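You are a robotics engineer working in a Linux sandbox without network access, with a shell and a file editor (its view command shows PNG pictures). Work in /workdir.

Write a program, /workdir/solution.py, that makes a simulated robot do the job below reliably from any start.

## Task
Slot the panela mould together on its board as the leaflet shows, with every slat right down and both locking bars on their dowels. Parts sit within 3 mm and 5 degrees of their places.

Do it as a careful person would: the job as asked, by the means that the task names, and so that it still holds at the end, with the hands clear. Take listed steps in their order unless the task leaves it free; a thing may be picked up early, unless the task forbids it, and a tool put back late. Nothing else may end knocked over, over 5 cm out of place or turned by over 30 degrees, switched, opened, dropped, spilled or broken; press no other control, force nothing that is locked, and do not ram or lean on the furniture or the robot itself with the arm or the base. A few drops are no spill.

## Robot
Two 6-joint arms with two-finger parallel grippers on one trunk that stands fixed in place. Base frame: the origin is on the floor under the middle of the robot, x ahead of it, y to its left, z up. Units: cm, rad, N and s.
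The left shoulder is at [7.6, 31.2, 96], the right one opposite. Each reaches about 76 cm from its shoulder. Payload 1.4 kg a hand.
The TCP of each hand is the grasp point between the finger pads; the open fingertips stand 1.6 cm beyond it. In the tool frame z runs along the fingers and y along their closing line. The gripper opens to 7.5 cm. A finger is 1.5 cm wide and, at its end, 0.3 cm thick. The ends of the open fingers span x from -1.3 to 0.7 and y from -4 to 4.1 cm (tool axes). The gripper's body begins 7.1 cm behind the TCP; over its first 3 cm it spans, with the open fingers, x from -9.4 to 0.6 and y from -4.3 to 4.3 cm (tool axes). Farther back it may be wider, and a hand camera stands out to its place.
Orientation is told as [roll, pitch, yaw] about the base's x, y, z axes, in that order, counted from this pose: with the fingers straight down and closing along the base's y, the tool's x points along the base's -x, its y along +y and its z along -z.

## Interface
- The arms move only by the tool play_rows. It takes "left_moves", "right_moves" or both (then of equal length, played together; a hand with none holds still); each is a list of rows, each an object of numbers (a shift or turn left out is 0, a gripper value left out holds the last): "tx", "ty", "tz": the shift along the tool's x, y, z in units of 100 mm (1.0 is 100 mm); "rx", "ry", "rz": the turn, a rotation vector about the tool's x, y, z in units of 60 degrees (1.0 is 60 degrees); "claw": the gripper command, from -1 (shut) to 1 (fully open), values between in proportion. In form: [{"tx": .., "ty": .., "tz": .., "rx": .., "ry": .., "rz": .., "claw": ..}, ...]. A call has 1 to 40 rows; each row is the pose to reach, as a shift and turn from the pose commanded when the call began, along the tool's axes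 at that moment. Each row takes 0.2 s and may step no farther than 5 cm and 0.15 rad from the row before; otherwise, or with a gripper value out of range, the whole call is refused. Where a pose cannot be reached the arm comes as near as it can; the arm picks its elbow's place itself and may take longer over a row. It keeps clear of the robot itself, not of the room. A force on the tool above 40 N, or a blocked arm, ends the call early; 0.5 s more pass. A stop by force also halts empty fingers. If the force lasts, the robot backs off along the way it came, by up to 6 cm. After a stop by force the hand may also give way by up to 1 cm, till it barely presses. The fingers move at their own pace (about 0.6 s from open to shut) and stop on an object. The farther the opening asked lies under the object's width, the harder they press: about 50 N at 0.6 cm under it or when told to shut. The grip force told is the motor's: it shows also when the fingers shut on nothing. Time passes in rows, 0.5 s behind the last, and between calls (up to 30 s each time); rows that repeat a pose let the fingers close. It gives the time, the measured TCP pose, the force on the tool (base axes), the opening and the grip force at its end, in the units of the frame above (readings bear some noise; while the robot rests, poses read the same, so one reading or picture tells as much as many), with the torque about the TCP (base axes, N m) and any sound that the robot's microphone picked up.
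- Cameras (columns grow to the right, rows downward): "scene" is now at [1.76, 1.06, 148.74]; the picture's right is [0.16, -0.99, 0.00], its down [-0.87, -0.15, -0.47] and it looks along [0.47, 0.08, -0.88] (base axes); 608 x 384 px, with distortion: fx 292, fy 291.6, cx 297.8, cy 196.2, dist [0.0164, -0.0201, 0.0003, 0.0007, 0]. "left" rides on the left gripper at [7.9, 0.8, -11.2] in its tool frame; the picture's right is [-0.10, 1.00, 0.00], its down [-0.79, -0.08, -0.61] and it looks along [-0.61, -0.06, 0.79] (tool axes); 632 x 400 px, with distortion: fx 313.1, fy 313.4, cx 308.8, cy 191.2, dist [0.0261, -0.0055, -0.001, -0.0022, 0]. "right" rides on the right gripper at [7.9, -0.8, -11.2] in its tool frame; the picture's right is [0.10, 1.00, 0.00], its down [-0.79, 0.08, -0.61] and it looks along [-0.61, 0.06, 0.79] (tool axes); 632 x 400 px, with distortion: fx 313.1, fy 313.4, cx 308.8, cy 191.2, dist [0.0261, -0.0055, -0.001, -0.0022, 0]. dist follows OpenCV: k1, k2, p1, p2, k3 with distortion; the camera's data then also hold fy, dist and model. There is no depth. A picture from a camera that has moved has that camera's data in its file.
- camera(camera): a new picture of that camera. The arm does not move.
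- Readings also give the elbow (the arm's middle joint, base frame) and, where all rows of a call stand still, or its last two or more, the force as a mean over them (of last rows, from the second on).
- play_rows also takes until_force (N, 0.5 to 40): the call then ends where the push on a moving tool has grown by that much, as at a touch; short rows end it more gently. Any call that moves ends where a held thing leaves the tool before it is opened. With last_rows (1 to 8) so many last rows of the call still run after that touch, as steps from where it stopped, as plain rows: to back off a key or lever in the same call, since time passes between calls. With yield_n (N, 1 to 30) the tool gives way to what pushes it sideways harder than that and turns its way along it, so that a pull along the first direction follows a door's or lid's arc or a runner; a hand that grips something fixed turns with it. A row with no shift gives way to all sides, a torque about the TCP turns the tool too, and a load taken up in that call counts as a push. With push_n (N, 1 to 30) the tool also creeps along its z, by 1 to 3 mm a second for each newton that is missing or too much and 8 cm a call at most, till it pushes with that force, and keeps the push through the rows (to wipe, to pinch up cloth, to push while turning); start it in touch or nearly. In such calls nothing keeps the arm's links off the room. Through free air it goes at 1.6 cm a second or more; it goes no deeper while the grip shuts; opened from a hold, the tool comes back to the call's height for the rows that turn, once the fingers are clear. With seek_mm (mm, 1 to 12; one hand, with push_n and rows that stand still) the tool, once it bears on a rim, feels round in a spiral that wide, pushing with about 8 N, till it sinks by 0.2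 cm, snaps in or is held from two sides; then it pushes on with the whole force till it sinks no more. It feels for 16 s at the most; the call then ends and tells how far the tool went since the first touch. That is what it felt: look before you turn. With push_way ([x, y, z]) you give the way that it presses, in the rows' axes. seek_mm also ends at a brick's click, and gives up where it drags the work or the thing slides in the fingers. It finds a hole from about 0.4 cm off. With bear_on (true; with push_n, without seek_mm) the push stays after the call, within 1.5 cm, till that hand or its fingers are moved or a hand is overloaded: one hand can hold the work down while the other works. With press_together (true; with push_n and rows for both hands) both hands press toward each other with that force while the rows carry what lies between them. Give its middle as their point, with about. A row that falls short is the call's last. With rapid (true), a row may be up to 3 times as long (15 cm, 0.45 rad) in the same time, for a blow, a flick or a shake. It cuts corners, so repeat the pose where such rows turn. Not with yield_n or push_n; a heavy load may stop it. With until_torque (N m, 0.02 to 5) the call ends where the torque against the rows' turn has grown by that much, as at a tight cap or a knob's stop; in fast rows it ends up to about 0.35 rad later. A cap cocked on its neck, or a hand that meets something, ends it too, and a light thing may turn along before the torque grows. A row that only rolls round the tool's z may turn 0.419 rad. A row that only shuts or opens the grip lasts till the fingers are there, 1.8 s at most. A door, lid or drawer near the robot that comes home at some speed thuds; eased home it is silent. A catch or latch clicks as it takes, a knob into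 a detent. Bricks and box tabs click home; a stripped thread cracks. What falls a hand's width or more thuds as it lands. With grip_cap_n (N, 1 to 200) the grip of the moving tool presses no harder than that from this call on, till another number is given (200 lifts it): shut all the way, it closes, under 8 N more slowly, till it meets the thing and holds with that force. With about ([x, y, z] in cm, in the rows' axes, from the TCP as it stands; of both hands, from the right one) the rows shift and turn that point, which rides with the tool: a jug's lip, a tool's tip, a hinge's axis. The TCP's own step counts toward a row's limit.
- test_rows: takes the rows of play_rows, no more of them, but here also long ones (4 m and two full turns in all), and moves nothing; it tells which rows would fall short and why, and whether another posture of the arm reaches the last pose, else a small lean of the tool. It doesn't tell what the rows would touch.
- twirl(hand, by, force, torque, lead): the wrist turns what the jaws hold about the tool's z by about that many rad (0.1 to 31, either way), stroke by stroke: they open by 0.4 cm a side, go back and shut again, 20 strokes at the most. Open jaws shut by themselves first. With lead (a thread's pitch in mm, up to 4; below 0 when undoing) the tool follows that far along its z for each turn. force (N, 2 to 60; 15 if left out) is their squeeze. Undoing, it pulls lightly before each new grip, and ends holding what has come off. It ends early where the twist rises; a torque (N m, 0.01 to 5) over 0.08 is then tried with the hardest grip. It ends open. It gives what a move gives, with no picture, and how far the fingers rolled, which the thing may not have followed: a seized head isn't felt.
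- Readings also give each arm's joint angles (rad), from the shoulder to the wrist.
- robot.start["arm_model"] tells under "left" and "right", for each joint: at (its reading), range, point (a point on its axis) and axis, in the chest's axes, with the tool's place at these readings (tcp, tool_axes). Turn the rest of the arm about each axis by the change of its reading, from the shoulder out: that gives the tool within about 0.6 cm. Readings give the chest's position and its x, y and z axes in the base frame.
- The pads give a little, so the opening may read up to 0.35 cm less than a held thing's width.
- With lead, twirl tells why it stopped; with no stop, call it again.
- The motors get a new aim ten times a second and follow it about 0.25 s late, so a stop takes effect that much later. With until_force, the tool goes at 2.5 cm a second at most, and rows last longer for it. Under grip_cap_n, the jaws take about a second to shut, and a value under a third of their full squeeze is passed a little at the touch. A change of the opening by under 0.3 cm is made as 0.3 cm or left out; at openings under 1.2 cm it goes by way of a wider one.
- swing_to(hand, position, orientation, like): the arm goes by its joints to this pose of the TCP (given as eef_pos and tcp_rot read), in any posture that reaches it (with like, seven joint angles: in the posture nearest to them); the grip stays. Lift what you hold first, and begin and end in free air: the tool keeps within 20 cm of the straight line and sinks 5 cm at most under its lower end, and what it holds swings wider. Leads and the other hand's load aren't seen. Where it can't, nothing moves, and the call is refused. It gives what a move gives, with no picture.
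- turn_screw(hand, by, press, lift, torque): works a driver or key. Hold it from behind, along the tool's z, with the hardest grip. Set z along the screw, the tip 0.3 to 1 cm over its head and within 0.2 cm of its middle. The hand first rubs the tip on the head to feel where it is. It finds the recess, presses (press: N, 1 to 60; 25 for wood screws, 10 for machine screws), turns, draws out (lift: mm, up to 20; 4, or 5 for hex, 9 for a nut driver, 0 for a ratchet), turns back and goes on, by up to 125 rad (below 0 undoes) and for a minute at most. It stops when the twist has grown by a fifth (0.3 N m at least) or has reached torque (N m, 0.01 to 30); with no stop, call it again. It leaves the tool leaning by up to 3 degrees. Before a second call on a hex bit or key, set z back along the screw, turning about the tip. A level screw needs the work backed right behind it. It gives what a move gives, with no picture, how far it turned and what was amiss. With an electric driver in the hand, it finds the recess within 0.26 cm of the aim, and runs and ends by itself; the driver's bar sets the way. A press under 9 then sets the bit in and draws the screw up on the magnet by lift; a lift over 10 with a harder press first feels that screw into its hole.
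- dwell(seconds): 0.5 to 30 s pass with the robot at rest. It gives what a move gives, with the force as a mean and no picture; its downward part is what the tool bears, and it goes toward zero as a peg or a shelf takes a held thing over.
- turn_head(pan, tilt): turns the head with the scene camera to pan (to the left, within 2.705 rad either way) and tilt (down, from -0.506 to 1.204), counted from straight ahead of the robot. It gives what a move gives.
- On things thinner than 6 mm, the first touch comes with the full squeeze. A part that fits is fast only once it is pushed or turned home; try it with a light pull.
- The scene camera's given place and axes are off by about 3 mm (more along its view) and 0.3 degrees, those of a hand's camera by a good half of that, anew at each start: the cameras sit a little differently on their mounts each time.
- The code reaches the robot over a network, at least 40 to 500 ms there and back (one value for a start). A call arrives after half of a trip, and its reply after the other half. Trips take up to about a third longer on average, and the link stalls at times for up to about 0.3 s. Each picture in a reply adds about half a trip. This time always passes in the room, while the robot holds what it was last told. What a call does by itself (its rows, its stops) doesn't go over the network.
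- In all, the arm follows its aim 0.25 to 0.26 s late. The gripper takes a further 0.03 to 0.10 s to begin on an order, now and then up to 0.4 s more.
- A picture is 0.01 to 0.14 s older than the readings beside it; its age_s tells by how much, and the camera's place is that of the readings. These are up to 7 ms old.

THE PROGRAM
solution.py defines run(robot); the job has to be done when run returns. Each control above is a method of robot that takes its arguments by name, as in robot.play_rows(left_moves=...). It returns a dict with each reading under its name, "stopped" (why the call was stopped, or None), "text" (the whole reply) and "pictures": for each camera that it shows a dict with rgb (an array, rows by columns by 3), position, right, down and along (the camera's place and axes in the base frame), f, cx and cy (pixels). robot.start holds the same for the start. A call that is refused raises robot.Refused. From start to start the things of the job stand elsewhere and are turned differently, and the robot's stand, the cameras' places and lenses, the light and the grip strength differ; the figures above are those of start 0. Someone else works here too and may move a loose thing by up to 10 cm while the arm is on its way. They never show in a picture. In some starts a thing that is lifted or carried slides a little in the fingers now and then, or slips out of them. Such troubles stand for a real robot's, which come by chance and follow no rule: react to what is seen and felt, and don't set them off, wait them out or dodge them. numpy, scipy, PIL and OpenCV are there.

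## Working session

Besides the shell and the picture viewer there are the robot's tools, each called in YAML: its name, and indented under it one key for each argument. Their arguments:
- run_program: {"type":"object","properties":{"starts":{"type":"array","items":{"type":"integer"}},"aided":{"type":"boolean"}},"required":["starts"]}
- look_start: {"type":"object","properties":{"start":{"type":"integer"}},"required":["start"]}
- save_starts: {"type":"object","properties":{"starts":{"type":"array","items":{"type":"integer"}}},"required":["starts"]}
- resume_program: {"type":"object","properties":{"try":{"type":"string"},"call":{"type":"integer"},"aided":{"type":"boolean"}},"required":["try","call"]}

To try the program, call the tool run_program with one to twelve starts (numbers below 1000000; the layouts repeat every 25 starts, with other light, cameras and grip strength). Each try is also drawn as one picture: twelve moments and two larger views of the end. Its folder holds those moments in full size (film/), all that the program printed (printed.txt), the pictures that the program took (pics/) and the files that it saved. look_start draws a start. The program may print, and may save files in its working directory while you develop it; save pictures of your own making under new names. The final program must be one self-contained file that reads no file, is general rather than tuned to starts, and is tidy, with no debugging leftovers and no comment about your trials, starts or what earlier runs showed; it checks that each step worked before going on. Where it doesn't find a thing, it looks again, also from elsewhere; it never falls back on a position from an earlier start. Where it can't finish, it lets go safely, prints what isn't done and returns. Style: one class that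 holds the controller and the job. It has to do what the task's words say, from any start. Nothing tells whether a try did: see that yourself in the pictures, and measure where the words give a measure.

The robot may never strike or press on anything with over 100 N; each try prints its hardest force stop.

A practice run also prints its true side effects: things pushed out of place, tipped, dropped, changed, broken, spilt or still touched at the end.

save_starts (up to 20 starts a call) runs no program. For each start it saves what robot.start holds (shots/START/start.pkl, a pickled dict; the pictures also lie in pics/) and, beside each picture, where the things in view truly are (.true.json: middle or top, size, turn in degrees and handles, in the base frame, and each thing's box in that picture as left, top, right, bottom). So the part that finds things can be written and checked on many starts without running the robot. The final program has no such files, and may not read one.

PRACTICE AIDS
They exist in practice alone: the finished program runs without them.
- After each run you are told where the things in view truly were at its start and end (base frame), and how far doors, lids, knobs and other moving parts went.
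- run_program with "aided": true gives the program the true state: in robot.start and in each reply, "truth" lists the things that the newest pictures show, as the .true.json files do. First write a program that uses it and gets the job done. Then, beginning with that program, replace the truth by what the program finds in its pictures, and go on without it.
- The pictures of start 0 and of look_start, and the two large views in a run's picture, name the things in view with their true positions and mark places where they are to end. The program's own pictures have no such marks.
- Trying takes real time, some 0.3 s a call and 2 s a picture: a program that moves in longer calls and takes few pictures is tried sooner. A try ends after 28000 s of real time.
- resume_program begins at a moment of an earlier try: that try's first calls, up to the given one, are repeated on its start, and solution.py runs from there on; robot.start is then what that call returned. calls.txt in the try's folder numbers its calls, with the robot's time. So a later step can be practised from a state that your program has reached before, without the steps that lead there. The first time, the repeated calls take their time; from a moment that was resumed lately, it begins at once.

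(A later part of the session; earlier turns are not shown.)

```bash
cd /workdir; ls -la . dev runs; cat dev/p1_tools.py
```

```text
.:
total 36
drwxr-xr-x  7 agent agent 4096 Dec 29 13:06 .
drwxr-xr-x 22 root  root  4096 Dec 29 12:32 ..
drwxr-xr-x  2 agent agent 4096 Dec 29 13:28 dev
drwxr-xr-x  2 agent agent 4096 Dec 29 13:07 pics
drwxr-xr-x  7 agent agent 4096 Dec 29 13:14 runs
drwxr-xr-x 22 agent agent 4096 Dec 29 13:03 shots
-rw-r--r--  1 agent agent 5604 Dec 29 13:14 solution.py
drwxr-xr-x  3 agent agent 4096 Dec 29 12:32 start0

dev:
total 172
drwxr-xr-x 2 agent agent  4096 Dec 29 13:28 .
drwxr-xr-x 7 agent agent  4096 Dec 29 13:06 ..
-rw-r--r-- 1 agent agent  1518 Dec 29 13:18 an2.py
-rw-r--r-- 1 agent agent   602 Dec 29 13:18 an3.py
-rw-r--r-- 1 agent agent  1278 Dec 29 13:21 an4.py
-rw-r--r-- 1 agent agent  5479 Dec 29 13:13 b1.pkl
-rw-r--r-- 1 agent agent 26731 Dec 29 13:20 b2.pkl
-rw-r--r-- 1 agent agent  1820 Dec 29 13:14 base.py
-rw-r--r-- 1 agent agent  3462 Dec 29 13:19 bundle.py
-rw-r--r-- 1 agent agent  2457 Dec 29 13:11 cams1.pkl
-rw-r--r-- 1 agent agent   770 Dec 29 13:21 claw.py
-rw-r--r-- 1 agent agent  2069 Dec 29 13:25 col.py
-rw-r--r-- 1 agent agent   254 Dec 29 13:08 crop.py
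-rw-r--r-- 1 agent agent  1553 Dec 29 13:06 e1.py
-rw-r--r-- 1 agent agent  2162 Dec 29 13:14 e2.py
-rw-r--r-- 1 agent agent  1601 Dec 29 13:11 fit1.py
-rw-r--r-- 1 agent agent  1453 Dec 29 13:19 fit2.py
-rw-r--r-- 1 agent agent  1622 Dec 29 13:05 kin.py
-rw-r--r-- 1 agent agent   609 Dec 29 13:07 mont.py
-rw-r--r-- 1 agent agent   457 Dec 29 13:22 mount.pkl
-rw-r--r-- 1 agent agent  1145 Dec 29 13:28 off_scene.py
-rw-r--r-- 1 agent agent 16322 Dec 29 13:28 p1_tools.py
-rw-r--r-- 1 agent agent 24812 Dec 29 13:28 p2_class.py
-rw-r--r-- 1 agent agent  2073 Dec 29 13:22 tri.py
-rw-r--r-- 1 agent agent  9926 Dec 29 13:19 vis0.py

runs:
total 28
drwxr-xr-x 7 agent agent 4096 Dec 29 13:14 .
drwxr-xr-x 7 agent agent 4096 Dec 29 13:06 ..
drwxr-xr-x 3 agent agent 4096 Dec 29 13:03 002_start1
drwxr-xr-x 4 agent agent 4096 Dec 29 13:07 003_start0
drwxr-xr-x 4 agent agent 4096 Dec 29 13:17 004_start0
drwxr-xr-x 4 agent agent 4096 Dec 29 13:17 004_start2
drwxr-xr-x 4 agent agent 4096 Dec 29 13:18 004_start4
"""Slots the panela mould together: three long slats, five cross slats, two locking bars.

The edges of the parts' shapes are fitted to every picture. One Kalman filter keeps the places of
the parts, how each lies in the fingers, and the errors of the arms' readings. The arms steer a
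held part onto its place by that estimate. Lengths are in cm, angles in rad.
"""
from itertools import combinations, product
from types import SimpleNamespace as Record

import cv2
import numpy as np
from numpy.linalg import inv, norm
from scipy.ndimage import gaussian_filter1d
from scipy.spatial import ConvexHull
from scipy.spatial.transform import Rotation

# The mould. Each part's x runs along its length, its z up.
TABLE_HEIGHT = 74.5
PLATE_TOP, COMB_TOP, SLAT_TOP, DOWEL_TOP = 1.8, 3.6, 5.8, 7.9
GROOVE_PITCH, NOTCH_PITCH, RACK_PITCH = 6.2, 5.4, 4.5
NOTCH_WIDTH, CHAMFER = 1.14, 0.2
DOWEL_X, DOWEL_Y = 13.1, 3.1

# Each material's colour on a top face and on a side.
TABLE, PLATE, COMB, DOWEL, PALE, RED, GREEN, HOLE, RACK = range(9)
SHADES = np.log(12.0 + np.array([
    [[146, 99, 64], [146, 99, 64]], [[148, 101, 61], [100, 68, 38]], [[77, 56, 49], [44, 30, 24]],
    [[185, 155, 118], [195, 168, 131]], [[205, 164, 116], [125, 98, 66]], [[139, 71, 49], [98, 50, 35]],
    [[74, 114, 86], [47, 72, 55]], [[15, 37, 26], [15, 37, 26]], [[88, 87, 74], [66, 69, 63]]]))

# The arms: how far a joint trails its aim through friction, how unevenly, and how it sags.
JOINTS = [0, 1, 3, 4, 5, 6]
ELBOW = 2
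PLAY = np.array([4.5, 13.0, 13.0, 8.0, 7.0, 7.5]) / 1000
JITTER = np.array([2.0, 4.0, 5.0, 5.0, 3.5, 3.5]) / 1000
SAG = np.array([0.0, 3.0, -4.0, 1.0, 0.0, 0.0]) / 1000
FULL_OPENING = 7.5
FINGERS_DOWN = np.diag([-1.0, 1.0, -1.0, 1.0])
PAD = np.array([0.25, 0.0, 1.5])
ROW_KEYS = ("tx", "ty", "tz", "rx", "ry", "rz")
ROW_UNITS = np.array([10.0] * 3 + [np.pi / 3] * 3)


# ---------------------------------------------------------------- poses and arm kinematics

def pose(x=0.0, y=0.0, z=0.0, rx=0.0, ry=0.0, rz=0.0):
    """The 4x4 pose of a shift and a rotation vector."""
    matrix = np.eye(4)
    matrix[:3, :3] = cv2.Rodrigues(np.array([rx, ry, rz], float))[0]
    matrix[:3, 3] = x, y, z
    return matrix


def twist(matrix):
    """The six numbers from which pose() makes this matrix."""
    return np.r_[matrix[:3, 3], Rotation.from_matrix(matrix[:3, :3]).as_rotvec()]


def from_axes(axes, origin):
    matrix = pose(*origin)
    left, _, right = np.linalg.svd(np.transpose(axes))
    matrix[:3, :3] = left @ right
    return matrix


def carry(matrix, points):
    return np.asarray(points, float) @ matrix[:3, :3].T + matrix[:3, 3]


def adjoint(matrix):
    """Takes small motions told in this frame to its parent frame."""
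    (x, y, z), turn = matrix[:3, 3], matrix[:3, :3]
    result = np.zeros((6, 6))
    result[:3, :3] = result[3:, 3:] = turn
    result[:3, 3:] = np.array([[0, -z, y], [z, 0, -x], [-y, x, 0]]) @ turn
    return result


def forward(arm, angles):
    """The tool's pose in the shoulder's frame, and the motion that each joint gives it."""
    matrix, screws = np.eye(4), np.zeros((6, 6))
    for j, change in enumerate(angles - arm.zero):
        screws[:, j] = adjoint(matrix) @ arm.screws[j]
        step = pose(0, 0, 0, *arm.screws[j, 3:] * change)
        step[:3, 3] = arm.pivots[j] - step[:3, :3] @ arm.pivots[j]
        matrix = matrix @ step
    return matrix @ arm.zero_tool, screws


def inverse(arm, goal, angles):
    """The joint angles that come nearest to a pose in the shoulder's frame, and the miss."""
    scale = np.array([1, 1, 1, 25, 25, 25])
    for _ in range(25):
        now, screws = forward(arm, angles)
        back = inv(now)
        error = scale * twist(back @ goal)
        slope = scale[:, None] * (adjoint(back) @ screws)
        free = np.ones(6, bool)
        for _ in range(2):
            step = np.linalg.solve((slope * free).T @ (slope * free) + 0.3 * np.eye(6), (slope * free).T @ error)
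            free &= ~((angles <= arm.low) & (step < 0) | (angles >= arm.high) & (step > 0))
        size = np.abs(step).max()
        angles = np.clip(angles + step * min(1.0, 0.4 / (size + 1e-9)), arm.low, arm.high)
        if size < 2e-4:
            break
    return angles, norm(error)


# ---------------------------------------------------------------- shapes, as lists of convex solids

def solid(corners, material):
    corners = np.array(corners, float)
    hull = ConvexHull(corners)
    planes, face = np.unique(hull.equations.round(6) + 0.0, axis=0, return_inverse=True)
    face = face.ravel()
    edges = [(*np.delete(hull.simplices[i], k), face[i], face[j])
             for i, around in enumerate(hull.neighbors) for k, j in enumerate(around) if face[i] < face[j]]
    edges = np.array(edges)
    return Record(corners=corners, planes=planes, material=material,
                  edges=np.hstack([corners[edges[:, 0]], corners[edges[:, 1]],
                                   planes[edges[:, 2], :3], planes[edges[:, 3], :3]]))


def block(xs, ys, zs, material):
    return solid(list(product(xs, ys, zs)), material)


def peg(x, y, rings, material):
    around = np.arange(12) * np.pi / 6
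    return solid([(x + r * np.cos(a), y + r * np.sin(a), z) for z, r in rings for a in around], material)


def teeth(half_length, notches, root, tip):
    """The outlines of the teeth that stand between chamfered notches."""
    shoulder = tip - CHAMFER * np.sign(tip - root)
    sides = [[(-half_length, root), (-half_length, tip)]]
    for middle, side in product(notches, (-1, 1)):
        wall = middle + side * NOTCH_WIDTH / 2
        sides.append([(wall, root), (wall, shoulder), (wall + side * CHAMFER, tip)])
    sides.append([(half_length, root), (half_length, tip)])
    return [first + second for first, second in zip(sides[::2], sides[1::2])]


def slat_shape(half_length, notches, way, material):
    faces, root = (-0.5, 0.5), -0.04 * way
    return [block((-half_length, half_length), faces, (-2 * way, root), material)] + [
        solid([(x, y, z) for x, z in outline for y in faces], material)
        for outline in teeth(half_length, notches, root, 2 * way)]


def bar_shape():
    holes = [peg(x, 0, [(0.6, 0.46), (0.705, 0.46)], HOLE) for x in (-DOWEL_Y, DOWEL_Y)]
    return [block((-7.8, 7.8), (-0.9, 0.9), (-0.7, 0.7), GREEN)] + holes


def board_shape():
    shape = [block((-15.25, 15.25), (-9, 9), (0, PLATE_TOP), PLATE)]
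    stop = [(14.05, PLATE_TOP), (14.05, COMB_TOP - 0.3), (14.35, COMB_TOP), (15.22, COMB_TOP), (15.22, PLATE_TOP)]
    for end in (-1, 1):
        for outline in teeth(8.19, np.arange(-1, 2) * GROOVE_PITCH, PLATE_TOP, COMB_TOP):
            shape.append(solid([(end * x, y, z) for y, z in outline for x in (12.21, 14.01)], COMB))
        shape.append(solid([(end * x, y, z) for x, z in stop for y in (-8.19, 8.19)], COMB))
        shape += [peg(end * DOWEL_X, y, [(COMB_TOP, 0.4), (DOWEL_TOP - 0.25, 0.4), (DOWEL_TOP, 0.27)], DOWEL)
                  for y in (-DOWEL_Y, DOWEL_Y)]
    return shape


def rack_shape(half_length, rib, slats, bars=()):
    shape = [block((-half_length, half_length), (-11.5, 11.5), (0, 0.78), RACK)]
    walls = [slats[0] - 2.5, *(y + side for y in slats for side in (-0.82, 0.82)), slats[-1] + 2.5]
    for end in (-1, 1):
        shape += [block((end * rib - 0.62, end * rib + 0.62), span, (0.78, 1.8), RACK)
                  for span in zip(walls[::2], walls[1::2])]
        shape += [block((end * 5.0, end * 6.2), (y - 1.5, y + 1.5), (0.78, 1.6), RACK) for y in bars]
    return shape


def hand_outline(opening, side):
    """Convex pieces of a gripper, in its tool frame; side is 1 for the left hand, -1 for the right."""
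    levels = [(1.55, -0.3, 0.22), (-1.35, -2.7, 0.75), (-4.8, -5.3, 2.3), (-6.5, -6.6, 2.5)]
    pieces = [list(product((-9.4, 0.5), (-4.3, 4.3), (-12, -7.5))),
              list(product((-3, 0.8), (side * (opening / 2 - 3.7), side * (opening / 2 + 2.4)), (-8, -6.3)))]
    for finger, pair in product((-1, 1), zip(levels, levels[1:])):
        pieces.append([(x, finger * (opening / 2 + y), z)
                       for z, back, thickness in pair for x in (back, 0.85) for y in (0, thickness)])
    return pieces


# ---------------------------------------------------------------- pictures

def prepare(picture):
    """A picture freed of its distortion, with its lens data and a mask of what can't be used."""
    lens = np.array([[picture["f"], 0, picture["cx"]], [0, picture.get("fy", picture["f"]), picture["cy"]], [0, 0, 1]])
    bend = np.array(picture.get("dist", np.zeros(5)), float)
    rgb = np.ascontiguousarray(picture["rgb"])
    inside = cv2.undistort(np.full(rgb.shape[:2], 255, np.uint8), lens, bend) == 255
    inside[[0, -1]] = inside[:, [0, -1]] = False
    return Record(colour=cv2.GaussianBlur(cv2.undistort(rgb, lens, bend).astype(np.float32), (0, 0), 0.7) + 12,
                  focal=np.diag(lens)[:2], centre=lens[:2, 2],
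                  hidden=cv2.dilate((~inside).astype(np.uint8), np.ones((7, 7))))


def camera_pose(picture):
    return from_axes([picture[axis] for axis in ("right", "down", "along")], picture["position"])


def project(view, points):
    return points[..., :2] / np.maximum(points[..., 2:], 0.5) * view.focal + view.centre


def hide(view, points, margin):
    """Masks the outline of these points, which are given in the camera's frame."""
    outline = cv2.convexHull(np.rint(project(view, points)).astype(np.int32))
    cv2.fillConvexPoly(view.hidden, outline, 1)
    cv2.polylines(view.hidden, [outline], True, 1, 2 * margin)


def cast(view, bodies, pixels):
    """The depth, material and face normal that each pixel shows of the bodies (shape, pose)."""
    rays = np.c_[(pixels - view.centre) / view.focal, np.ones(len(pixels))]
    depth, material, normal = np.full(len(rays), np.inf), np.full(len(rays), TABLE), np.zeros((len(rays), 3))
    for shape, place in bodies:
        for piece in shape:
            corners = carry(place, piece.corners)
            if corners[:, 2].max() < 0.5:
                continue
            near = np.arange(len(rays))
            if corners[:, 2].min() > 0.5:
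                spots = project(view, corners)
                near = near[((pixels > spots.min(0) - 1) & (pixels < spots.max(0) + 1)).all(1)]
            normals = piece.planes[:, :3] @ place[:3, :3].T
            slope = rays[near] @ normals.T + 1e-12
            reach = (normals @ place[:3, 3] - piece.planes[:, 3]) / slope
            entry = np.where(slope < 0, reach, -np.inf)
            first, last = entry.max(1), np.where(slope > 0, reach, np.inf).min(1)
            hit = (first > 0) & (first < last) & (first < depth[near])
            depth[near[hit]], material[near[hit]] = first[hit], piece.material
            normal[near[hit]] = normals[entry[hit].argmax(1)]
    return depth, material, normal


def visible_edges(view, bodies, up):
    """Points along the edges that should show, each with the change of colour expected across it."""
    columns = []
    for owner, (shape, place) in enumerate(bodies):
        start, end, first, second = np.split(np.vstack([piece.edges for piece in shape]), 4, axis=1)
        start, end = carry(place, start), carry(place, end)
        facing = [((normal @ place[:3, :3].T) * start).sum(1) < 0 for normal in (first, second)]
        wanted = (facing[0] != facing[1]) | (facing[0] & ((first * second).sum(1) < 0.8))
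        wanted &= np.maximum(start[:, 2], end[:, 2]) > 2
        counts = wanted * np.minimum(norm(project(view, end) - project(view, start), axis=1) / 4 + 0.5, 150).astype(int)
        line = np.repeat(np.arange(len(counts)), counts)
        share = (np.arange(len(line)) - (np.cumsum(counts) - counts)[line] + 0.5) / counts[line]
        run = (end - start)[line]
        columns.append(np.c_[start[line] + share[:, None] * run, run, counts[line], np.full(len(line), owner)])
    table = np.vstack(columns)
    spots = np.clip(np.rint(project(view, table[:, :3])), 0, np.array(view.hidden.shape[::-1]) - 1).astype(int)
    table = table[(table[:, 2] > 2) & (view.hidden[spots[:, 1], spots[:, 0]] == 0)]
    points = table[:, :3]
    pixels = project(view, points)
    along = project(view, points + 1e-4 * table[:, 3:6]) - pixels
    across = along[:, ::-1] * [-1, 1] / norm(along, axis=1, keepdims=True)
    offsets = (0, 0.05, -0.05, 1.5, -1.5)
    depth, material, normal = (found.reshape(len(offsets), len(points), *found.shape[1:]) for found in
                               cast(view, bodies, np.vstack([pixels + k * across for k in offsets])))
    flat = np.clip(normal @ up, 0, 1)[..., None]
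    shade = SHADES[material, 0] * flat + SHADES[material, 1] * (1 - flat)
    change = shade[1] - shade[2]
    crease = material[1] == material[2]
    alone = np.abs(shade[1:3] - shade[3:]).max((0, 2)) < 0.02
    keep = (depth[0] > points[:, 2] - 0.03) & (np.abs(change).max(1) > 0.15)
    change = change - 0.5 * change.mean(1, keepdims=True)
    weight = np.where(crease, 0.4, 1) * np.where(alone, 1, 0.25) / (1 + table[:, 6] / 15)
    return Record(points=points[keep], pixels=pixels[keep], across=across[keep], owner=table[keep, 7].astype(int),
                  change=change[keep] / norm(change[keep], axis=1, keepdims=True), crease=crease[keep],
                  weight=weight[keep])


def sample(image, pixels):
    pixels = pixels.astype(np.float32)
    return cv2.remap(image, pixels[..., 0], pixels[..., 1], cv2.INTER_CUBIC, borderMode=cv2.BORDER_REPLICATE)


def contrast(view, edges, reach, step):
    """How strongly the expected change of colour shows at each offset across each edge point."""
    offsets = np.arange(-reach - 1, reach + 1 + step / 2, step)
    colours = sample(view.colour, edges.pixels[:, None] + edges.across[:, None] * offsets[:, None])
    colours = np.log(np.maximum(colours, 5)) if reach > 3 else colours / colours.mean(1, keepdims=True)
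    gap = round(1 / step)
    strength = np.einsum("noc,nc->no", colours[:, 2 * gap:] - colours[:, :-2 * gap], edges.change) / 2
    return offsets[gap:-gap], strength


def nearest_edges(view, edges, reach):
    """The offset of the best edge near each edge point, and how clearly it shows (0 to 1)."""
    offsets, strength = contrast(view, edges, reach, 0.5)
    inner = strength[:, 1:-1]
    peaks = np.where((inner >= strength[:, :-2]) & (inner > strength[:, 2:]), inner, 0)
    peaks = peaks * np.exp(-0.5 * (offsets[1:-1] / (0.6 * reach)) ** 2)
    best = peaks.argmax(1) + 1
    before, top, after = (strength[np.arange(len(best)), best + k] for k in (-1, 0, 1))
    fraction = np.clip(0.5 * (before - after) / np.minimum(before - 2 * top + after, -1e-9), -0.5, 0.5)
    return offsets[best] + 0.5 * fraction, (peaks.max(1) > 0) * np.clip((top - 0.01) / 0.04, 0, 1)


def search(view, edges, chosen, slope, start, random):
    """The likeliest of many trial corrections, which shift the chosen edge points by slope @ correction."""
    _, sizes, ways = np.linalg.svd(slope[chosen], full_matrices=False)
    sizes = sizes / np.sqrt(chosen.sum())
    ways, sizes = ways[sizes > 0.4], sizes[sizes > 0.4]
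    if not len(sizes) or sizes[0] < 0.8:
        return np.zeros(slope.shape[1])
    reach = int(np.clip(4 * sizes[0], 12, 60))
    strength = np.tanh(np.maximum(contrast(view, edges, reach, 1.0)[1][chosen], 0) / 0.06)
    strength *= np.sqrt(edges.weight[chosen])[:, None]
    shifts, origin, rows = slope[chosen] @ ways.T, ways @ start, np.arange(len(strength))
    trials = np.vstack([np.zeros(len(ways)), random.normal(size=(3000, len(ways))) * random.uniform(0.2, 1.5, (3000, 1))])
    blurs = [blur for blur in (6, 4.5, 3.5, 2.7, 2, 1.5, 1, 0.7) if blur < max(2.5, sizes[0] / 2)]
    for blur in blurs:
        smooth = gaussian_filter1d(strength, blur, axis=1) - gaussian_filter1d(strength, 12, axis=1)
        smooth[:, [0, -1]] = 0
        scores = smooth[rows, np.clip(np.rint(trials @ shifts.T + reach).astype(int), 0, 2 * reach)].sum(1)
        scores = scores * blur - 0.4 * ((trials + origin) ** 2).sum(1)
        trials = trials[np.argsort(-scores)[:int(20 * blur)]]
        spread = np.minimum(0.4, 0.45 * blur / sizes)
        children = np.repeat(trials, 1200 // len(trials), axis=0)
        trials = np.vstack([trials, children + random.normal(size=children.shape) * spread])
    return trials[0] @ ways
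```

```bash
cd /workdir; cat dev/p2_class.py
```

```text
class MouldBuilder:
    """Keeps the estimate of the scene, moves the arms by it and does the job."""

    def __init__(self, robot):
        self.robot = robot
        self.random = np.random.default_rng(0)
        self.state, self.cov = np.zeros(0), np.zeros((0, 0))
        self.arms = {name: self.make_arm(name, side) for name, side in (("left", 1), ("right", -1))}
        self.read(robot.start)
        for arm in self.arms.values():
            arm.mount = inv(self.tool_reading(robot.start, arm)) @ camera_pose(robot.start["pictures"][arm.name])
            arm.aim, arm.looked = arm.angles + SAG, arm.angles
        self.head = self.add_frame(None, np.eye(4), (0.25, 0.25, 0.4, 0.004, 0.004, 0.004))
        self.table = self.add_frame(None, pose(z=TABLE_HEIGHT), (0, 0, 0.5, 0, 0, 0))
        self.things = []
        slots = np.arange(-2, 3) * RACK_PITCH
        self.board = self.add_thing("board", board_shape(), self.table, np.eye(4))
        self.long_rack = self.add_thing("long rack", rack_shape(14.5, 8.1, slots[:3], slots[3:]), self.table, np.eye(4))
        self.cross_rack = self.add_thing("cross rack", rack_shape(10, 3.1, slots), self.table, np.eye(4))
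        long_slat = slat_shape(14, np.arange(-2, 3) * NOTCH_PITCH, 1, PALE)
        cross_slat = slat_shape(8.2, np.arange(-1, 2) * GROOVE_PITCH, -1, RED)
        self.longs = [self.add_thing("long slat", long_slat, self.long_rack, pose(0, y, 2.8)) for y in slots[2::-1]]
        self.crosses = [self.add_thing("cross slat", cross_slat, self.cross_rack, pose(0, y, 2.8)) for y in slots[::-1]]
        self.bars = [self.add_thing("locking bar", bar_shape(), self.long_rack, pose(0, y, 2.3)) for y in slots[3:]]

    # ------------------------------------------------------------ the estimate

    def add_state(self, spread):
        slot = slice(len(self.state), len(self.state) + 6)
        self.state, self.cov = np.pad(self.state, (0, 6)), np.pad(self.cov, (0, 6))
        self.cov[slot, slot] = np.diag(np.square(spread))
        return slot

    def add_frame(self, parent, base, spread, arm=None):
        """A frame at a base pose on its parent (behind an arm's joints, if given), with an unknown error."""
        return Record(parent=parent, base=base, slot=self.add_state(spread), arm=arm)

    def add_thing(self, name, shape, parent, base):
        thing = self.add_frame(parent, base, (0.05, 0.05, 0.01, 0.003, 0.001, 0.003))
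        thing.name, thing.shape, thing.known = name, shape, False
        thing.half = np.abs(np.vstack([piece.corners for piece in shape])).max(0)
        self.things.append(thing)
        return thing

    def make_arm(self, name, side):
        model = self.robot.start["arm_model"][name]
        points, axes = np.array(model["point"])[JOINTS], np.array(model["axis"])[JOINTS]
        axes /= norm(axes, axis=1, keepdims=True)
        low, high = np.array(model["range"])[JOINTS].T + [[0.04], [-0.04]]
        low[ELBOW] = 0.5
        pivots = points - points[0]
        arm = Record(name=name, side=side, zero=np.array(model["at"])[JOINTS], low=low, high=high, pivots=pivots,
                     screws=np.c_[np.cross(pivots, axes), axes], held=None, claw=1.0, synced=False,
                     zero_tool=from_axes(model["tool_axes"], model["tcp"] - points[0]),
                     slot=self.add_state((0.008, 0.015, 0.02, 0.03, 0.035, 0.04)))
        chest = from_axes(self.robot.start["chest axes"], self.robot.start["chest position"])
        arm.shoulder = self.add_frame(None, chest @ pose(*points[0]), (0.4, 0.4, 0.5, 0.005, 0.012, 0.005))
        arm.tool = self.add_frame(arm.shoulder, np.eye(4), (0.2, 0.2, 0.2, 0.006, 0.006, 0.006), arm)
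        return arm

    def local(self, frame):
        return frame.base @ pose(*self.state[frame.slot])

    def locate(self, frame):
        """A frame's pose in the room, and how that pose moves with the state."""
        if frame is None:
            return np.eye(4), np.zeros((6, len(self.state)))
        place, slope = self.locate(frame.parent)
        if frame.arm:
            reach, screws = forward(frame.arm, frame.arm.angles + self.state[frame.arm.slot])
            slope[:, frame.arm.slot] += adjoint(place) @ screws
            place = place @ reach
        place = place @ self.local(frame)
        slope[:, frame.slot] += adjoint(place)
        return place, slope

    def where(self, frame):
        return self.locate(frame)[0]

    def doubt(self, frame, spread):
        self.cov[frame.slot, frame.slot] += np.diag(np.square(spread))

    def attach(self, thing, parent, spread, local=None):
        """Lets a thing ride on another frame from now on, where it is or at a given local pose."""
        thing.base = inv(self.where(parent)) @ self.where(thing) if local is None else local
        thing.parent, thing.known = parent, True
        self.state[thing.slot] = self.cov[thing.slot] = self.cov[:, thing.slot] = 0
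        self.doubt(thing, spread)

    def picture(self, arm=None):
        """A new picture from a hand's camera, or from the head's."""
        name = arm.name if arm else "scene"
        picture = self.robot.camera(camera=name)["pictures"][name]
        view = prepare(picture)
        view.arm = arm
        if arm:
            view.frame, view.mount = arm.tool, arm.mount
            for piece in hand_outline(arm.opening, arm.side):
                hide(view, carry(inv(arm.mount), piece), 5)
            moved = min(1.0, norm(arm.angles - arm.looked) / 0.5) ** 0.5
            self.doubt(arm.tool, (0.2 + moved) * np.array([0.1] * 3 + [0.0035] * 3))
            arm.looked = arm.angles
        else:
            view.frame, view.mount = self.head, np.eye(4)
            self.head.base = camera_pose(picture)
        return view

    def edges(self, view, things):
        """The edge points of these things, with how each shifts across its edge with the state."""
        camera, camera_slope = self.locate(view.frame)
        camera = camera @ view.mount
        back = inv(camera)
        located = [self.locate(thing) for thing in things]
        edges = visible_edges(view, [(t.shape, back @ place) for t, (place, _) in zip(things, located)], back[:3, 2])
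        gain = edges.across * view.focal / edges.points[:, 2:]
        gain = np.c_[gain, -(gain * edges.points[:, :2]).sum(1) / edges.points[:, 2]]
        gain = np.c_[gain, np.cross(edges.points, gain)] @ adjoint(back)
        edges.slope = np.zeros((len(gain), len(self.state)))
        for owner, (_, slope) in enumerate(located):
            edges.slope[edges.owner == owner] = gain[edges.owner == owner] @ (slope - camera_slope)
        return edges

    def fit(self, view):
        """Corrects the estimate by a picture; each thing is told how many of its edges were found."""
        things = [thing for thing in self.things if thing.known]
        for thing in self.things:
            thing.match, thing.shown = 0.0, 0.0
        root = np.linalg.cholesky(self.cov + 1e-10 * np.eye(len(self.state)))
        prior, change = self.state, np.zeros(len(self.state))
        held = np.array([thing.parent.arm is not None for thing in things])
        for group in (~held, held, ~held):
            edges = self.edges(view, things) if group.any() else None
            if edges and (chosen := group[edges.owner]).sum() > 20:
                change = change + search(view, edges, chosen, edges.slope @ root, change, self.random)
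                self.state = prior + root @ change
        for reach in (4, 3, 2.5):
            edges = self.edges(view, things)
            if len(edges.owner) < 20:
                return
            offsets, clear = nearest_edges(view, edges, reach)
            slope, step = edges.slope @ root, np.zeros(len(change))
            for _ in range(5):
                misses = offsets - slope @ step
                weights = 1.5 * edges.weight * clear / (1 + (misses / (reach / 4)) ** 2)
                information = np.eye(len(step)) + slope.T @ (slope * weights[:, None])
                step = np.linalg.solve(information, slope.T @ (weights * offsets) - change)
            change = change + step
            self.state = prior + root @ change
        self.cov = root @ np.linalg.solve(information, root.T)
        found = edges.weight * np.minimum(1, 2 * clear) * (np.abs(misses) < 1.1)
        for owner, thing in enumerate(things):
            thing.shown = edges.weight[edges.owner == owner].sum()
            thing.match = found[edges.owner == owner].sum() / (thing.shown + 1e-9)

    def family(self, thing):
        return [thing] + [other for other in self.things if other.parent is thing]

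    def scan(self, view, thing, yaws, zones):
        """The poses on the table at which a thing, with what stands on it, best suits a picture."""
        camera = self.where(view.frame) @ view.mount
        back, image = inv(camera), np.log(cv2.GaussianBlur(view.colour, (0, 0), 0.7))
        shifts = np.array(list(product(np.arange(-16, 16.1, 0.6), np.arange(-15, 15.1, 0.6), [0.0])))
        found = []
        for (x, y), yaw in product(zones, yaws):
            place = self.where(self.table) @ pose(x, y, rz=yaw)
            bodies = [(t.shape, back @ place @ inv(self.where(thing)) @ self.where(t)) for t in self.family(thing)]
            edges = visible_edges(view, bodies, back[:3, 2])
            use = np.flatnonzero(~edges.crease)
            if len(use) < 20:
                continue
            use = use[np.linspace(0, len(use) - 1, 150).astype(int)]
            pixels = project(view, edges.points[use, None] + shifts @ back[:3, :3].T)
            across = 1.2 * edges.across[use, None]
            change = np.einsum("nsc,nc->ns", sample(image, pixels + across) - sample(image, pixels - across), edges.change[use])
            scores = np.tanh(change / 0.15).mean(0)
            found.append((scores.max(), pose(*shifts[scores.argmax()]) @ pose(x, y, rz=yaw)))
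        return [place for _, place in sorted(found, key=lambda item: -item[0])]

    def find(self, view, thing, yaw):
        """Looks for the board or a rack all over the table; tells whether it was found."""
        zones = [(55, y) for y in (-25, 5, 35)]
        family, results = self.family(thing), []
        state, cov = self.state.copy(), self.cov.copy()
        for place in self.scan(view, thing, yaw + np.radians(np.arange(-32, 33, 4)), zones)[:3]:
            self.state, self.cov = state.copy(), cov.copy()
            self.attach(thing, self.table, (0.6, 0.6, 0.01, 0.001, 0.001, 0.04), place)
            for member in family:
                member.known = True
            self.fit(view)
            match = sum(t.match * t.shown for t in family) / (sum(t.shown for t in family) + 1e-9)
            results.append((match, place, self.state, self.cov))
        match, thing.base, self.state, self.cov = max(results, key=lambda result: result[0])
        self.doubt(thing, (0.1, 0.1, 0, 0, 0, 0.005))
        return match

    def look(self, arm):
        self.doubt(self.board, (0.02, 0.02, 0, 0, 0, 0.001))
        if arm.held:
            self.doubt(arm.held, (0.02, 0.02, 0.02, 0.003, 0.003, 0.002))
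        self.fit(self.picture(arm))

    # ------------------------------------------------------------ moving

    @staticmethod
    def tool_reading(reply, arm):
        turn = Rotation.from_euler("xyz", reply[arm.name + "_tcp_rot"]).as_rotvec()
        return pose(*reply[arm.name + "_eef_pos"], *turn) @ FINGERS_DOWN

    def read(self, reply):
        for arm in self.arms.values():
            angles = np.array(reply[arm.name + "_joint angles"])[JOINTS]
            refined, miss = inverse(arm, inv(arm.shoulder.base) @ self.tool_reading(reply, arm), angles)
            arm.angles = refined if miss < 0.05 else angles
            arm.opening = reply[arm.name + "_gripper_width"]

    def solve(self, arm, tool, start=None):
        """The joint readings at which the tool truly has this pose, and by how much they miss it."""
        offsets = self.state[arm.slot]
        goal = inv(self.where(arm.shoulder)) @ tool @ inv(self.local(arm.tool))
        angles, miss = inverse(arm, goal, (arm.angles if start is None else start) + offsets)
        return angles - offsets, miss

    def play(self, arm, aims):
        """Sends the arm through these joint aims, one to a row."""
        for first in range(0, len(aims), 40):
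            back = inv(forward(arm, arm.aim)[0])
            rows = [dict(zip(ROW_KEYS, map(float, twist(back @ forward(arm, aim)[0]) / ROW_UNITS)), claw=arm.claw)
                    for aim in aims[first:first + 40]]
            reply = self.robot.play_rows(**{arm.name + "_moves": rows})
            self.read(reply)
            arm.aim = aims[first:first + 40][-1]
            if reply["stopped"]:
                arm.aim, arm.synced = arm.angles + SAG, False
                return False
        return True

    def sync(self, arm):
        """Commands the pose that the arm is believed to be told, so that belief and command agree."""
        told = arm.shoulder.base @ forward(arm, arm.aim)[0]
        turn = Rotation.from_matrix((told @ FINGERS_DOWN)[:3, :3]).as_euler("xyz")
        self.read(self.robot.swing_to(hand=arm.name, position=told[:3, 3].tolist(), orientation=turn.tolist()))
        arm.synced = True

    def move(self, arm, tool, pace=1.5, arch=0.0):
        """Takes the tool to a pose along a line, or over an arch; the aims lead the joints by their friction."""
        start = self.where(arm.tool)
        shift, turn = tool[:3, 3] - start[:3, 3], twist(inv(start) @ tool)[3:]
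        count = int(np.ceil(1.5 * max(norm(shift) / pace, norm(turn) / 0.08, 0.1)))
        aims, aim, angles, anchor = [], arm.aim, arm.angles, arm.angles
        for share in (1 - np.cos(np.pi * np.arange(1, count + 1) / count)) / 2:
            way = pose(*shift * share + [0, 0, arch * np.sin(np.pi * share)]) @ start @ pose(0, 0, 0, *turn * share)
            angles = self.solve(arm, way, angles)[0]
            moving = np.abs(angles - anchor) > 0.002
            aim = np.where(moving, angles + SAG + PLAY * np.sign(angles - anchor), aim)
            anchor = np.where(moving, angles, anchor)
            aims.append(aim)
        return self.play(arm, aims)

    def deviation(self, arm, focus, goal):
        return twist(inv(self.where(arm.tool) @ focus) @ goal)

    def nudge(self, arm, focus, goal, weights):
        """One small step of a frame on the tool toward a goal, by those joints that promise the least error."""
        tool, slope = self.locate(arm.tool)
        error = weights * self.deviation(arm, focus, goal)
        slope = weights[:, None] * (adjoint(inv(tool @ focus)) @ slope[:, arm.slot])
        options = []
        for joints in (list(c) for size in range(1, 7) for c in combinations(range(6), size)):
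            part, step = slope[:, joints], np.zeros(6)
            step[joints] = np.linalg.solve(part.T @ part + 3 * np.eye(len(joints)), part.T @ error)
            options.append((norm(error - slope @ step) ** 2 + 0.5 * norm(part * JITTER[joints]) ** 2, step))
        step = np.clip(min(options, key=lambda option: option[0])[1], -0.05, 0.05)
        way = np.sign(step)
        lead = np.clip(way * (arm.aim - arm.angles - SAG), 0.8 * PLAY, 2 * PLAY)
        return self.play(arm, [np.where(way != 0, arm.angles + SAG + step + way * lead, arm.aim)])

    def settle(self, arm, focus, goal, weights, tolerance, tries=12):
        for _ in range(tries):
            if norm(weights * self.deviation(arm, focus, goal)) < tolerance:
                return True
            if not self.nudge(arm, focus, goal, weights):
                break
        return False

    def set_fingers(self, arm, opening):
        arm.claw = 2 * opening / FULL_OPENING - 1
        self.play(arm, [arm.aim] * 4)

    def rise(self, arm, height):
        tool = self.where(arm.tool)
        return tool[2, 3] > height - 0.5 or self.move(arm, pose(z=height - tool[2, 3]) @ tool, 1.0)

    def travel(self, arm, tool):
        if not arm.synced:
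            self.sync(arm)
        distance = norm(tool[:3, 3] - self.where(arm.tool)[:3, 3])
        return self.move(arm, tool, 3.0, min(2.5, distance / 8))

    def park(self, arm):
        self.travel(arm, pose(27, 46 * arm.side, 97) @ FINGERS_DOWN)

    # ------------------------------------------------------------ planning

    def grips(self, part):
        """The ways to hold a part: the tool's pose in the part's frame, and the fingers' openings."""
        if part.name == "long slat":
            spots, depth, quarter, width, opening = (-2.7, 2.7), 1.4, np.pi / 2, NOTCH_PITCH - NOTCH_WIDTH, 4.95
        elif part.name == "cross slat":
            spots, depth, quarter, width, opening = (-3.2,), 1.5, 0.0, 1.0, 2.4
        else:
            spots, depth, quarter, width, opening = (0.0, -2.0), 1.0, 0.0, 1.8, 3.2
        for spot, flip, lean in product(spots, (0, np.pi), np.radians(np.arange(10, 46, 5))):
            point = pose(rz=flip) @ pose(spot, 0, part.half[2] - depth)
            tool = point @ pose(rz=quarter) @ pose(ry=-lean) @ FINGERS_DOWN @ pose(*-PAD)
            yield Record(point=point, tool=tool, width=width, opening=opening,
                         cost=abs(lean - 0.35) * 3 + (spot - spots[0]) * (quarter == 0) * -0.2)

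    def clearance(self, arm, tool, part):
        """How near the hand's body and camera come to the table and the other things."""
        probes = carry(tool, [arm.mount[:3, 3] - 1.5 * arm.mount[:3, 2], *product((0.8, -9.4), (-5, 0, 5), [-7])])
        radii = np.array([2.4] + [0.3] * 6)
        gap = probes[:, 2] - self.where(self.table)[2, 3]
        for thing in self.things:
            if thing.known and thing is not part:
                inside = carry(inv(self.where(thing)), probes)
                for piece in thing.shape:
                    gap = np.minimum(gap, (inside @ piece.planes[:, :3].T + piece.planes[:, 3]).max(1))
        return (gap - radii).min()

    def strain(self, arm, part, place, grip):
        """A cost for holding a part at this place by this grip; infinite where the arm can't do it."""
        tool = place @ grip.tool
        angles, miss = self.solve(arm, tool, arm.zero)
        if miss > 0.1 or angles[ELBOW] < 0.65 or np.minimum(angles - arm.low, arm.high - angles).min() < 0.06:
            return np.inf
        miss = self.solve(arm, self.above(part, place) @ grip.tool, angles)[1]
        gap = self.clearance(arm, tool, part)
        if miss > 1.0 or gap < 0.5:
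            return np.inf
        return 10 * max(0.0, 1.05 - angles[ELBOW]) ** 2 + 2 * miss + max(0.0, 1.5 - gap)

    def above(self, part, place):
        """The pose straight over a place at which the part clears everything on the table."""
        return pose(z=self.where(self.table)[2, 3] + DOWEL_TOP + 1.8 + part.half[2] - place[2, 3]) @ place

    def plan(self, part, place, seat):
        """The best way for one arm to take a part from a place to a seat on the board, or None."""
        plans = []
        for arm, grip in product(self.arms.values(), self.grips(part)):
            first = self.strain(arm, part, place, grip)
            for turned in (seat, seat @ pose(rz=np.pi)) if np.isfinite(first) else ():
                cost = grip.cost + first + self.strain(arm, part, self.where(self.board) @ turned, grip)
                plans.append(Record(arm=arm, grip=grip, seat=turned, cost=cost))
        return min((plan for plan in plans if np.isfinite(plan.cost)), key=lambda plan: plan.cost, default=None)

    # ------------------------------------------------------------ the job

    def pick(self, part, arm, grip):
        focus = inv(grip.tool) @ grip.point
        weights = np.array([1, 1, 0.7, 5, 5, 5])
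        arm.claw = 2 * grip.opening / FULL_OPENING - 1
        self.travel(arm, pose(z=7) @ self.where(part) @ grip.tool)
        self.doubt(part, (0.1, 0.1, 0.02, 0.01, 0.003, 0.005))
        self.look(arm)
        self.move(arm, pose(z=2.5) @ self.where(part) @ grip.tool)
        self.look(arm)
        for height in (2.0, 1.4, 0.7, 0):
            self.settle(arm, focus, pose(z=height) @ self.where(part) @ grip.point, weights, 0.18, 5)
        self.set_fingers(arm, 0)
        self.attach(part, arm.tool, (0.15, 0.15, 0.1, 0.03, 0.03, 0.03))
        arm.held = part
        self.look(arm)
        tool = self.where(arm.tool)
        self.move(arm, self.above(part, self.where(part)) @ inv(self.where(part)) @ tool, 1.0)
        self.doubt(part, (0.1, 0.1, 0.1, 0.02, 0.02, 0.02))
        self.look(arm)
        return abs(arm.opening - grip.width) < 0.5

    def place(self, part, arm, grip, seat):
        entry = {"long slat": COMB_TOP - PLATE_TOP, "cross slat": 2.0, "locking bar": DOWEL_TOP - SLAT_TOP}[part.name]
        span = {"long slat": 13, "cross slat": 6.2, "locking bar": 3.1}[part.name]
        weights = np.array([1, 1, 0.5, 4, max(4, span / 2), max(4, span)])
        bottom = pose(z=-part.half[2])

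        def goal(height):
            return pose(z=height) @ self.where(self.board) @ seat

        def steer(height, tolerance, tries):
            return self.settle(arm, self.local(part) @ bottom, goal(height) @ bottom, weights, tolerance, tries)

        self.travel(arm, self.above(part, goal(0)) @ inv(self.local(part)))
        self.doubt(part, (0.1, 0.1, 0.1, 0.02, 0.02, 0.02))
        self.look(arm)
        if part.name == "cross slat":
            self.move(arm, goal(4.6) @ inv(self.local(part)), 1.0)
            self.look(arm)
            steer(4.4, 0.15, 8)
        if goal(entry + 0.8)[2, 3] < self.where(part)[2, 3]:
            self.move(arm, goal(entry + 0.8) @ inv(self.local(part)), 1.0)
        steer(entry + 0.6, 0.2, 6)
        for _ in range(4):
            self.look(arm)
            if steer(entry + 0.3, 0.12, 1):
                break
            steer(entry + 0.3, 0.1, 10)
        for height in (entry, entry - 0.3, entry - 0.6):
            steer(height, 0.12, 2)
        self.move(arm, goal(-0.8) @ inv(self.local(part)), 0.6)
        self.doubt(part, (0.1, 0.1, 0.1, 0.02, 0.02, 0.02))
        self.doubt(self.board, (0.1, 0.1, 0, 0, 0, 0.005))
        self.doubt(arm.tool, (0.1, 0.1, 0.1, 0.004, 0.004, 0.004))
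        self.look(arm)
        self.note("pressed", part, seat)
        self.play(arm, [arm.angles + SAG])
        self.set_fingers(arm, grip.opening)
        self.attach(part, self.board, (0.1, 0.1, 0.1, 0.02, 0.01, 0.01))
        arm.held = None
        self.move(arm, pose(z=6) @ self.where(arm.tool), 1.0)
        self.look(arm)
        self.note("released", part, seat)
        self.rise(arm, TABLE_HEIGHT + 12)

    def note(self, *args):
        pass

    def bring(self, part, plan):
        for other in self.arms.values():
            if other is not plan.arm and self.where(other.tool)[0, 3] > 35:
                self.park(other)
        if self.pick(part, plan.arm, plan.grip):
            self.place(part, plan.arm, plan.grip, plan.seat)

    def run(self):
        for arm in self.arms.values():
            self.park(arm)
        self.read(self.robot.turn_head(pan=0.15, tilt=1.0))
        view = self.picture()
        for thing, yaw in ((self.long_rack, 0), (self.cross_rack, 0), (self.board, -np.pi / 2)):
            self.note("find", thing, self.find(view, thing, yaw))
        for arm, rack in ((self.arms["right"], self.cross_rack), (self.arms["left"], self.long_rack)):
            arm.claw = -0.6
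            self.travel(arm, pose(*self.where(rack)[:3, 3] + [-5, 0, 16], ry=-0.25) @ FINGERS_DOWN)
            self.look(arm)
        level = PLATE_TOP + 2
        seats = [pose(0, k * GROOVE_PITCH, level) for k in (1, 0, -1)]
        for part, seat in zip(self.longs, seats):
            self.bring(part, self.plan(part, self.where(part), seat))
        seats = [pose(k * NOTCH_PITCH, 0, level, rz=np.pi / 2) for k in range(-2, 3)]
        for number, (part, seat) in enumerate(zip(self.crosses, seats)):
            plan = self.plan(part, self.where(part), seat)
            if plan is None:
                routes = []
                for stop in seats[number + 1:]:
                    first = self.plan(part, self.where(part), stop)
                    second = first and self.plan(part, self.where(self.board) @ stop, seat)
                    if second:
                        routes.append((first.cost + second.cost, first))
                self.bring(part, min(routes, key=lambda route: route[0])[1])
                plan = self.plan(part, self.where(part), seat)
            self.bring(part, plan)
        for part, end in zip(self.bars, (1, -1)):
            self.bring(part, self.plan(part, self.where(part), pose(end * DOWEL_X, 0, SLAT_TOP + 0.7, rz=np.pi / 2)))
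        for arm in self.arms.values():
            self.park(arm)


def run(robot):
    MouldBuilder(robot).run()
```

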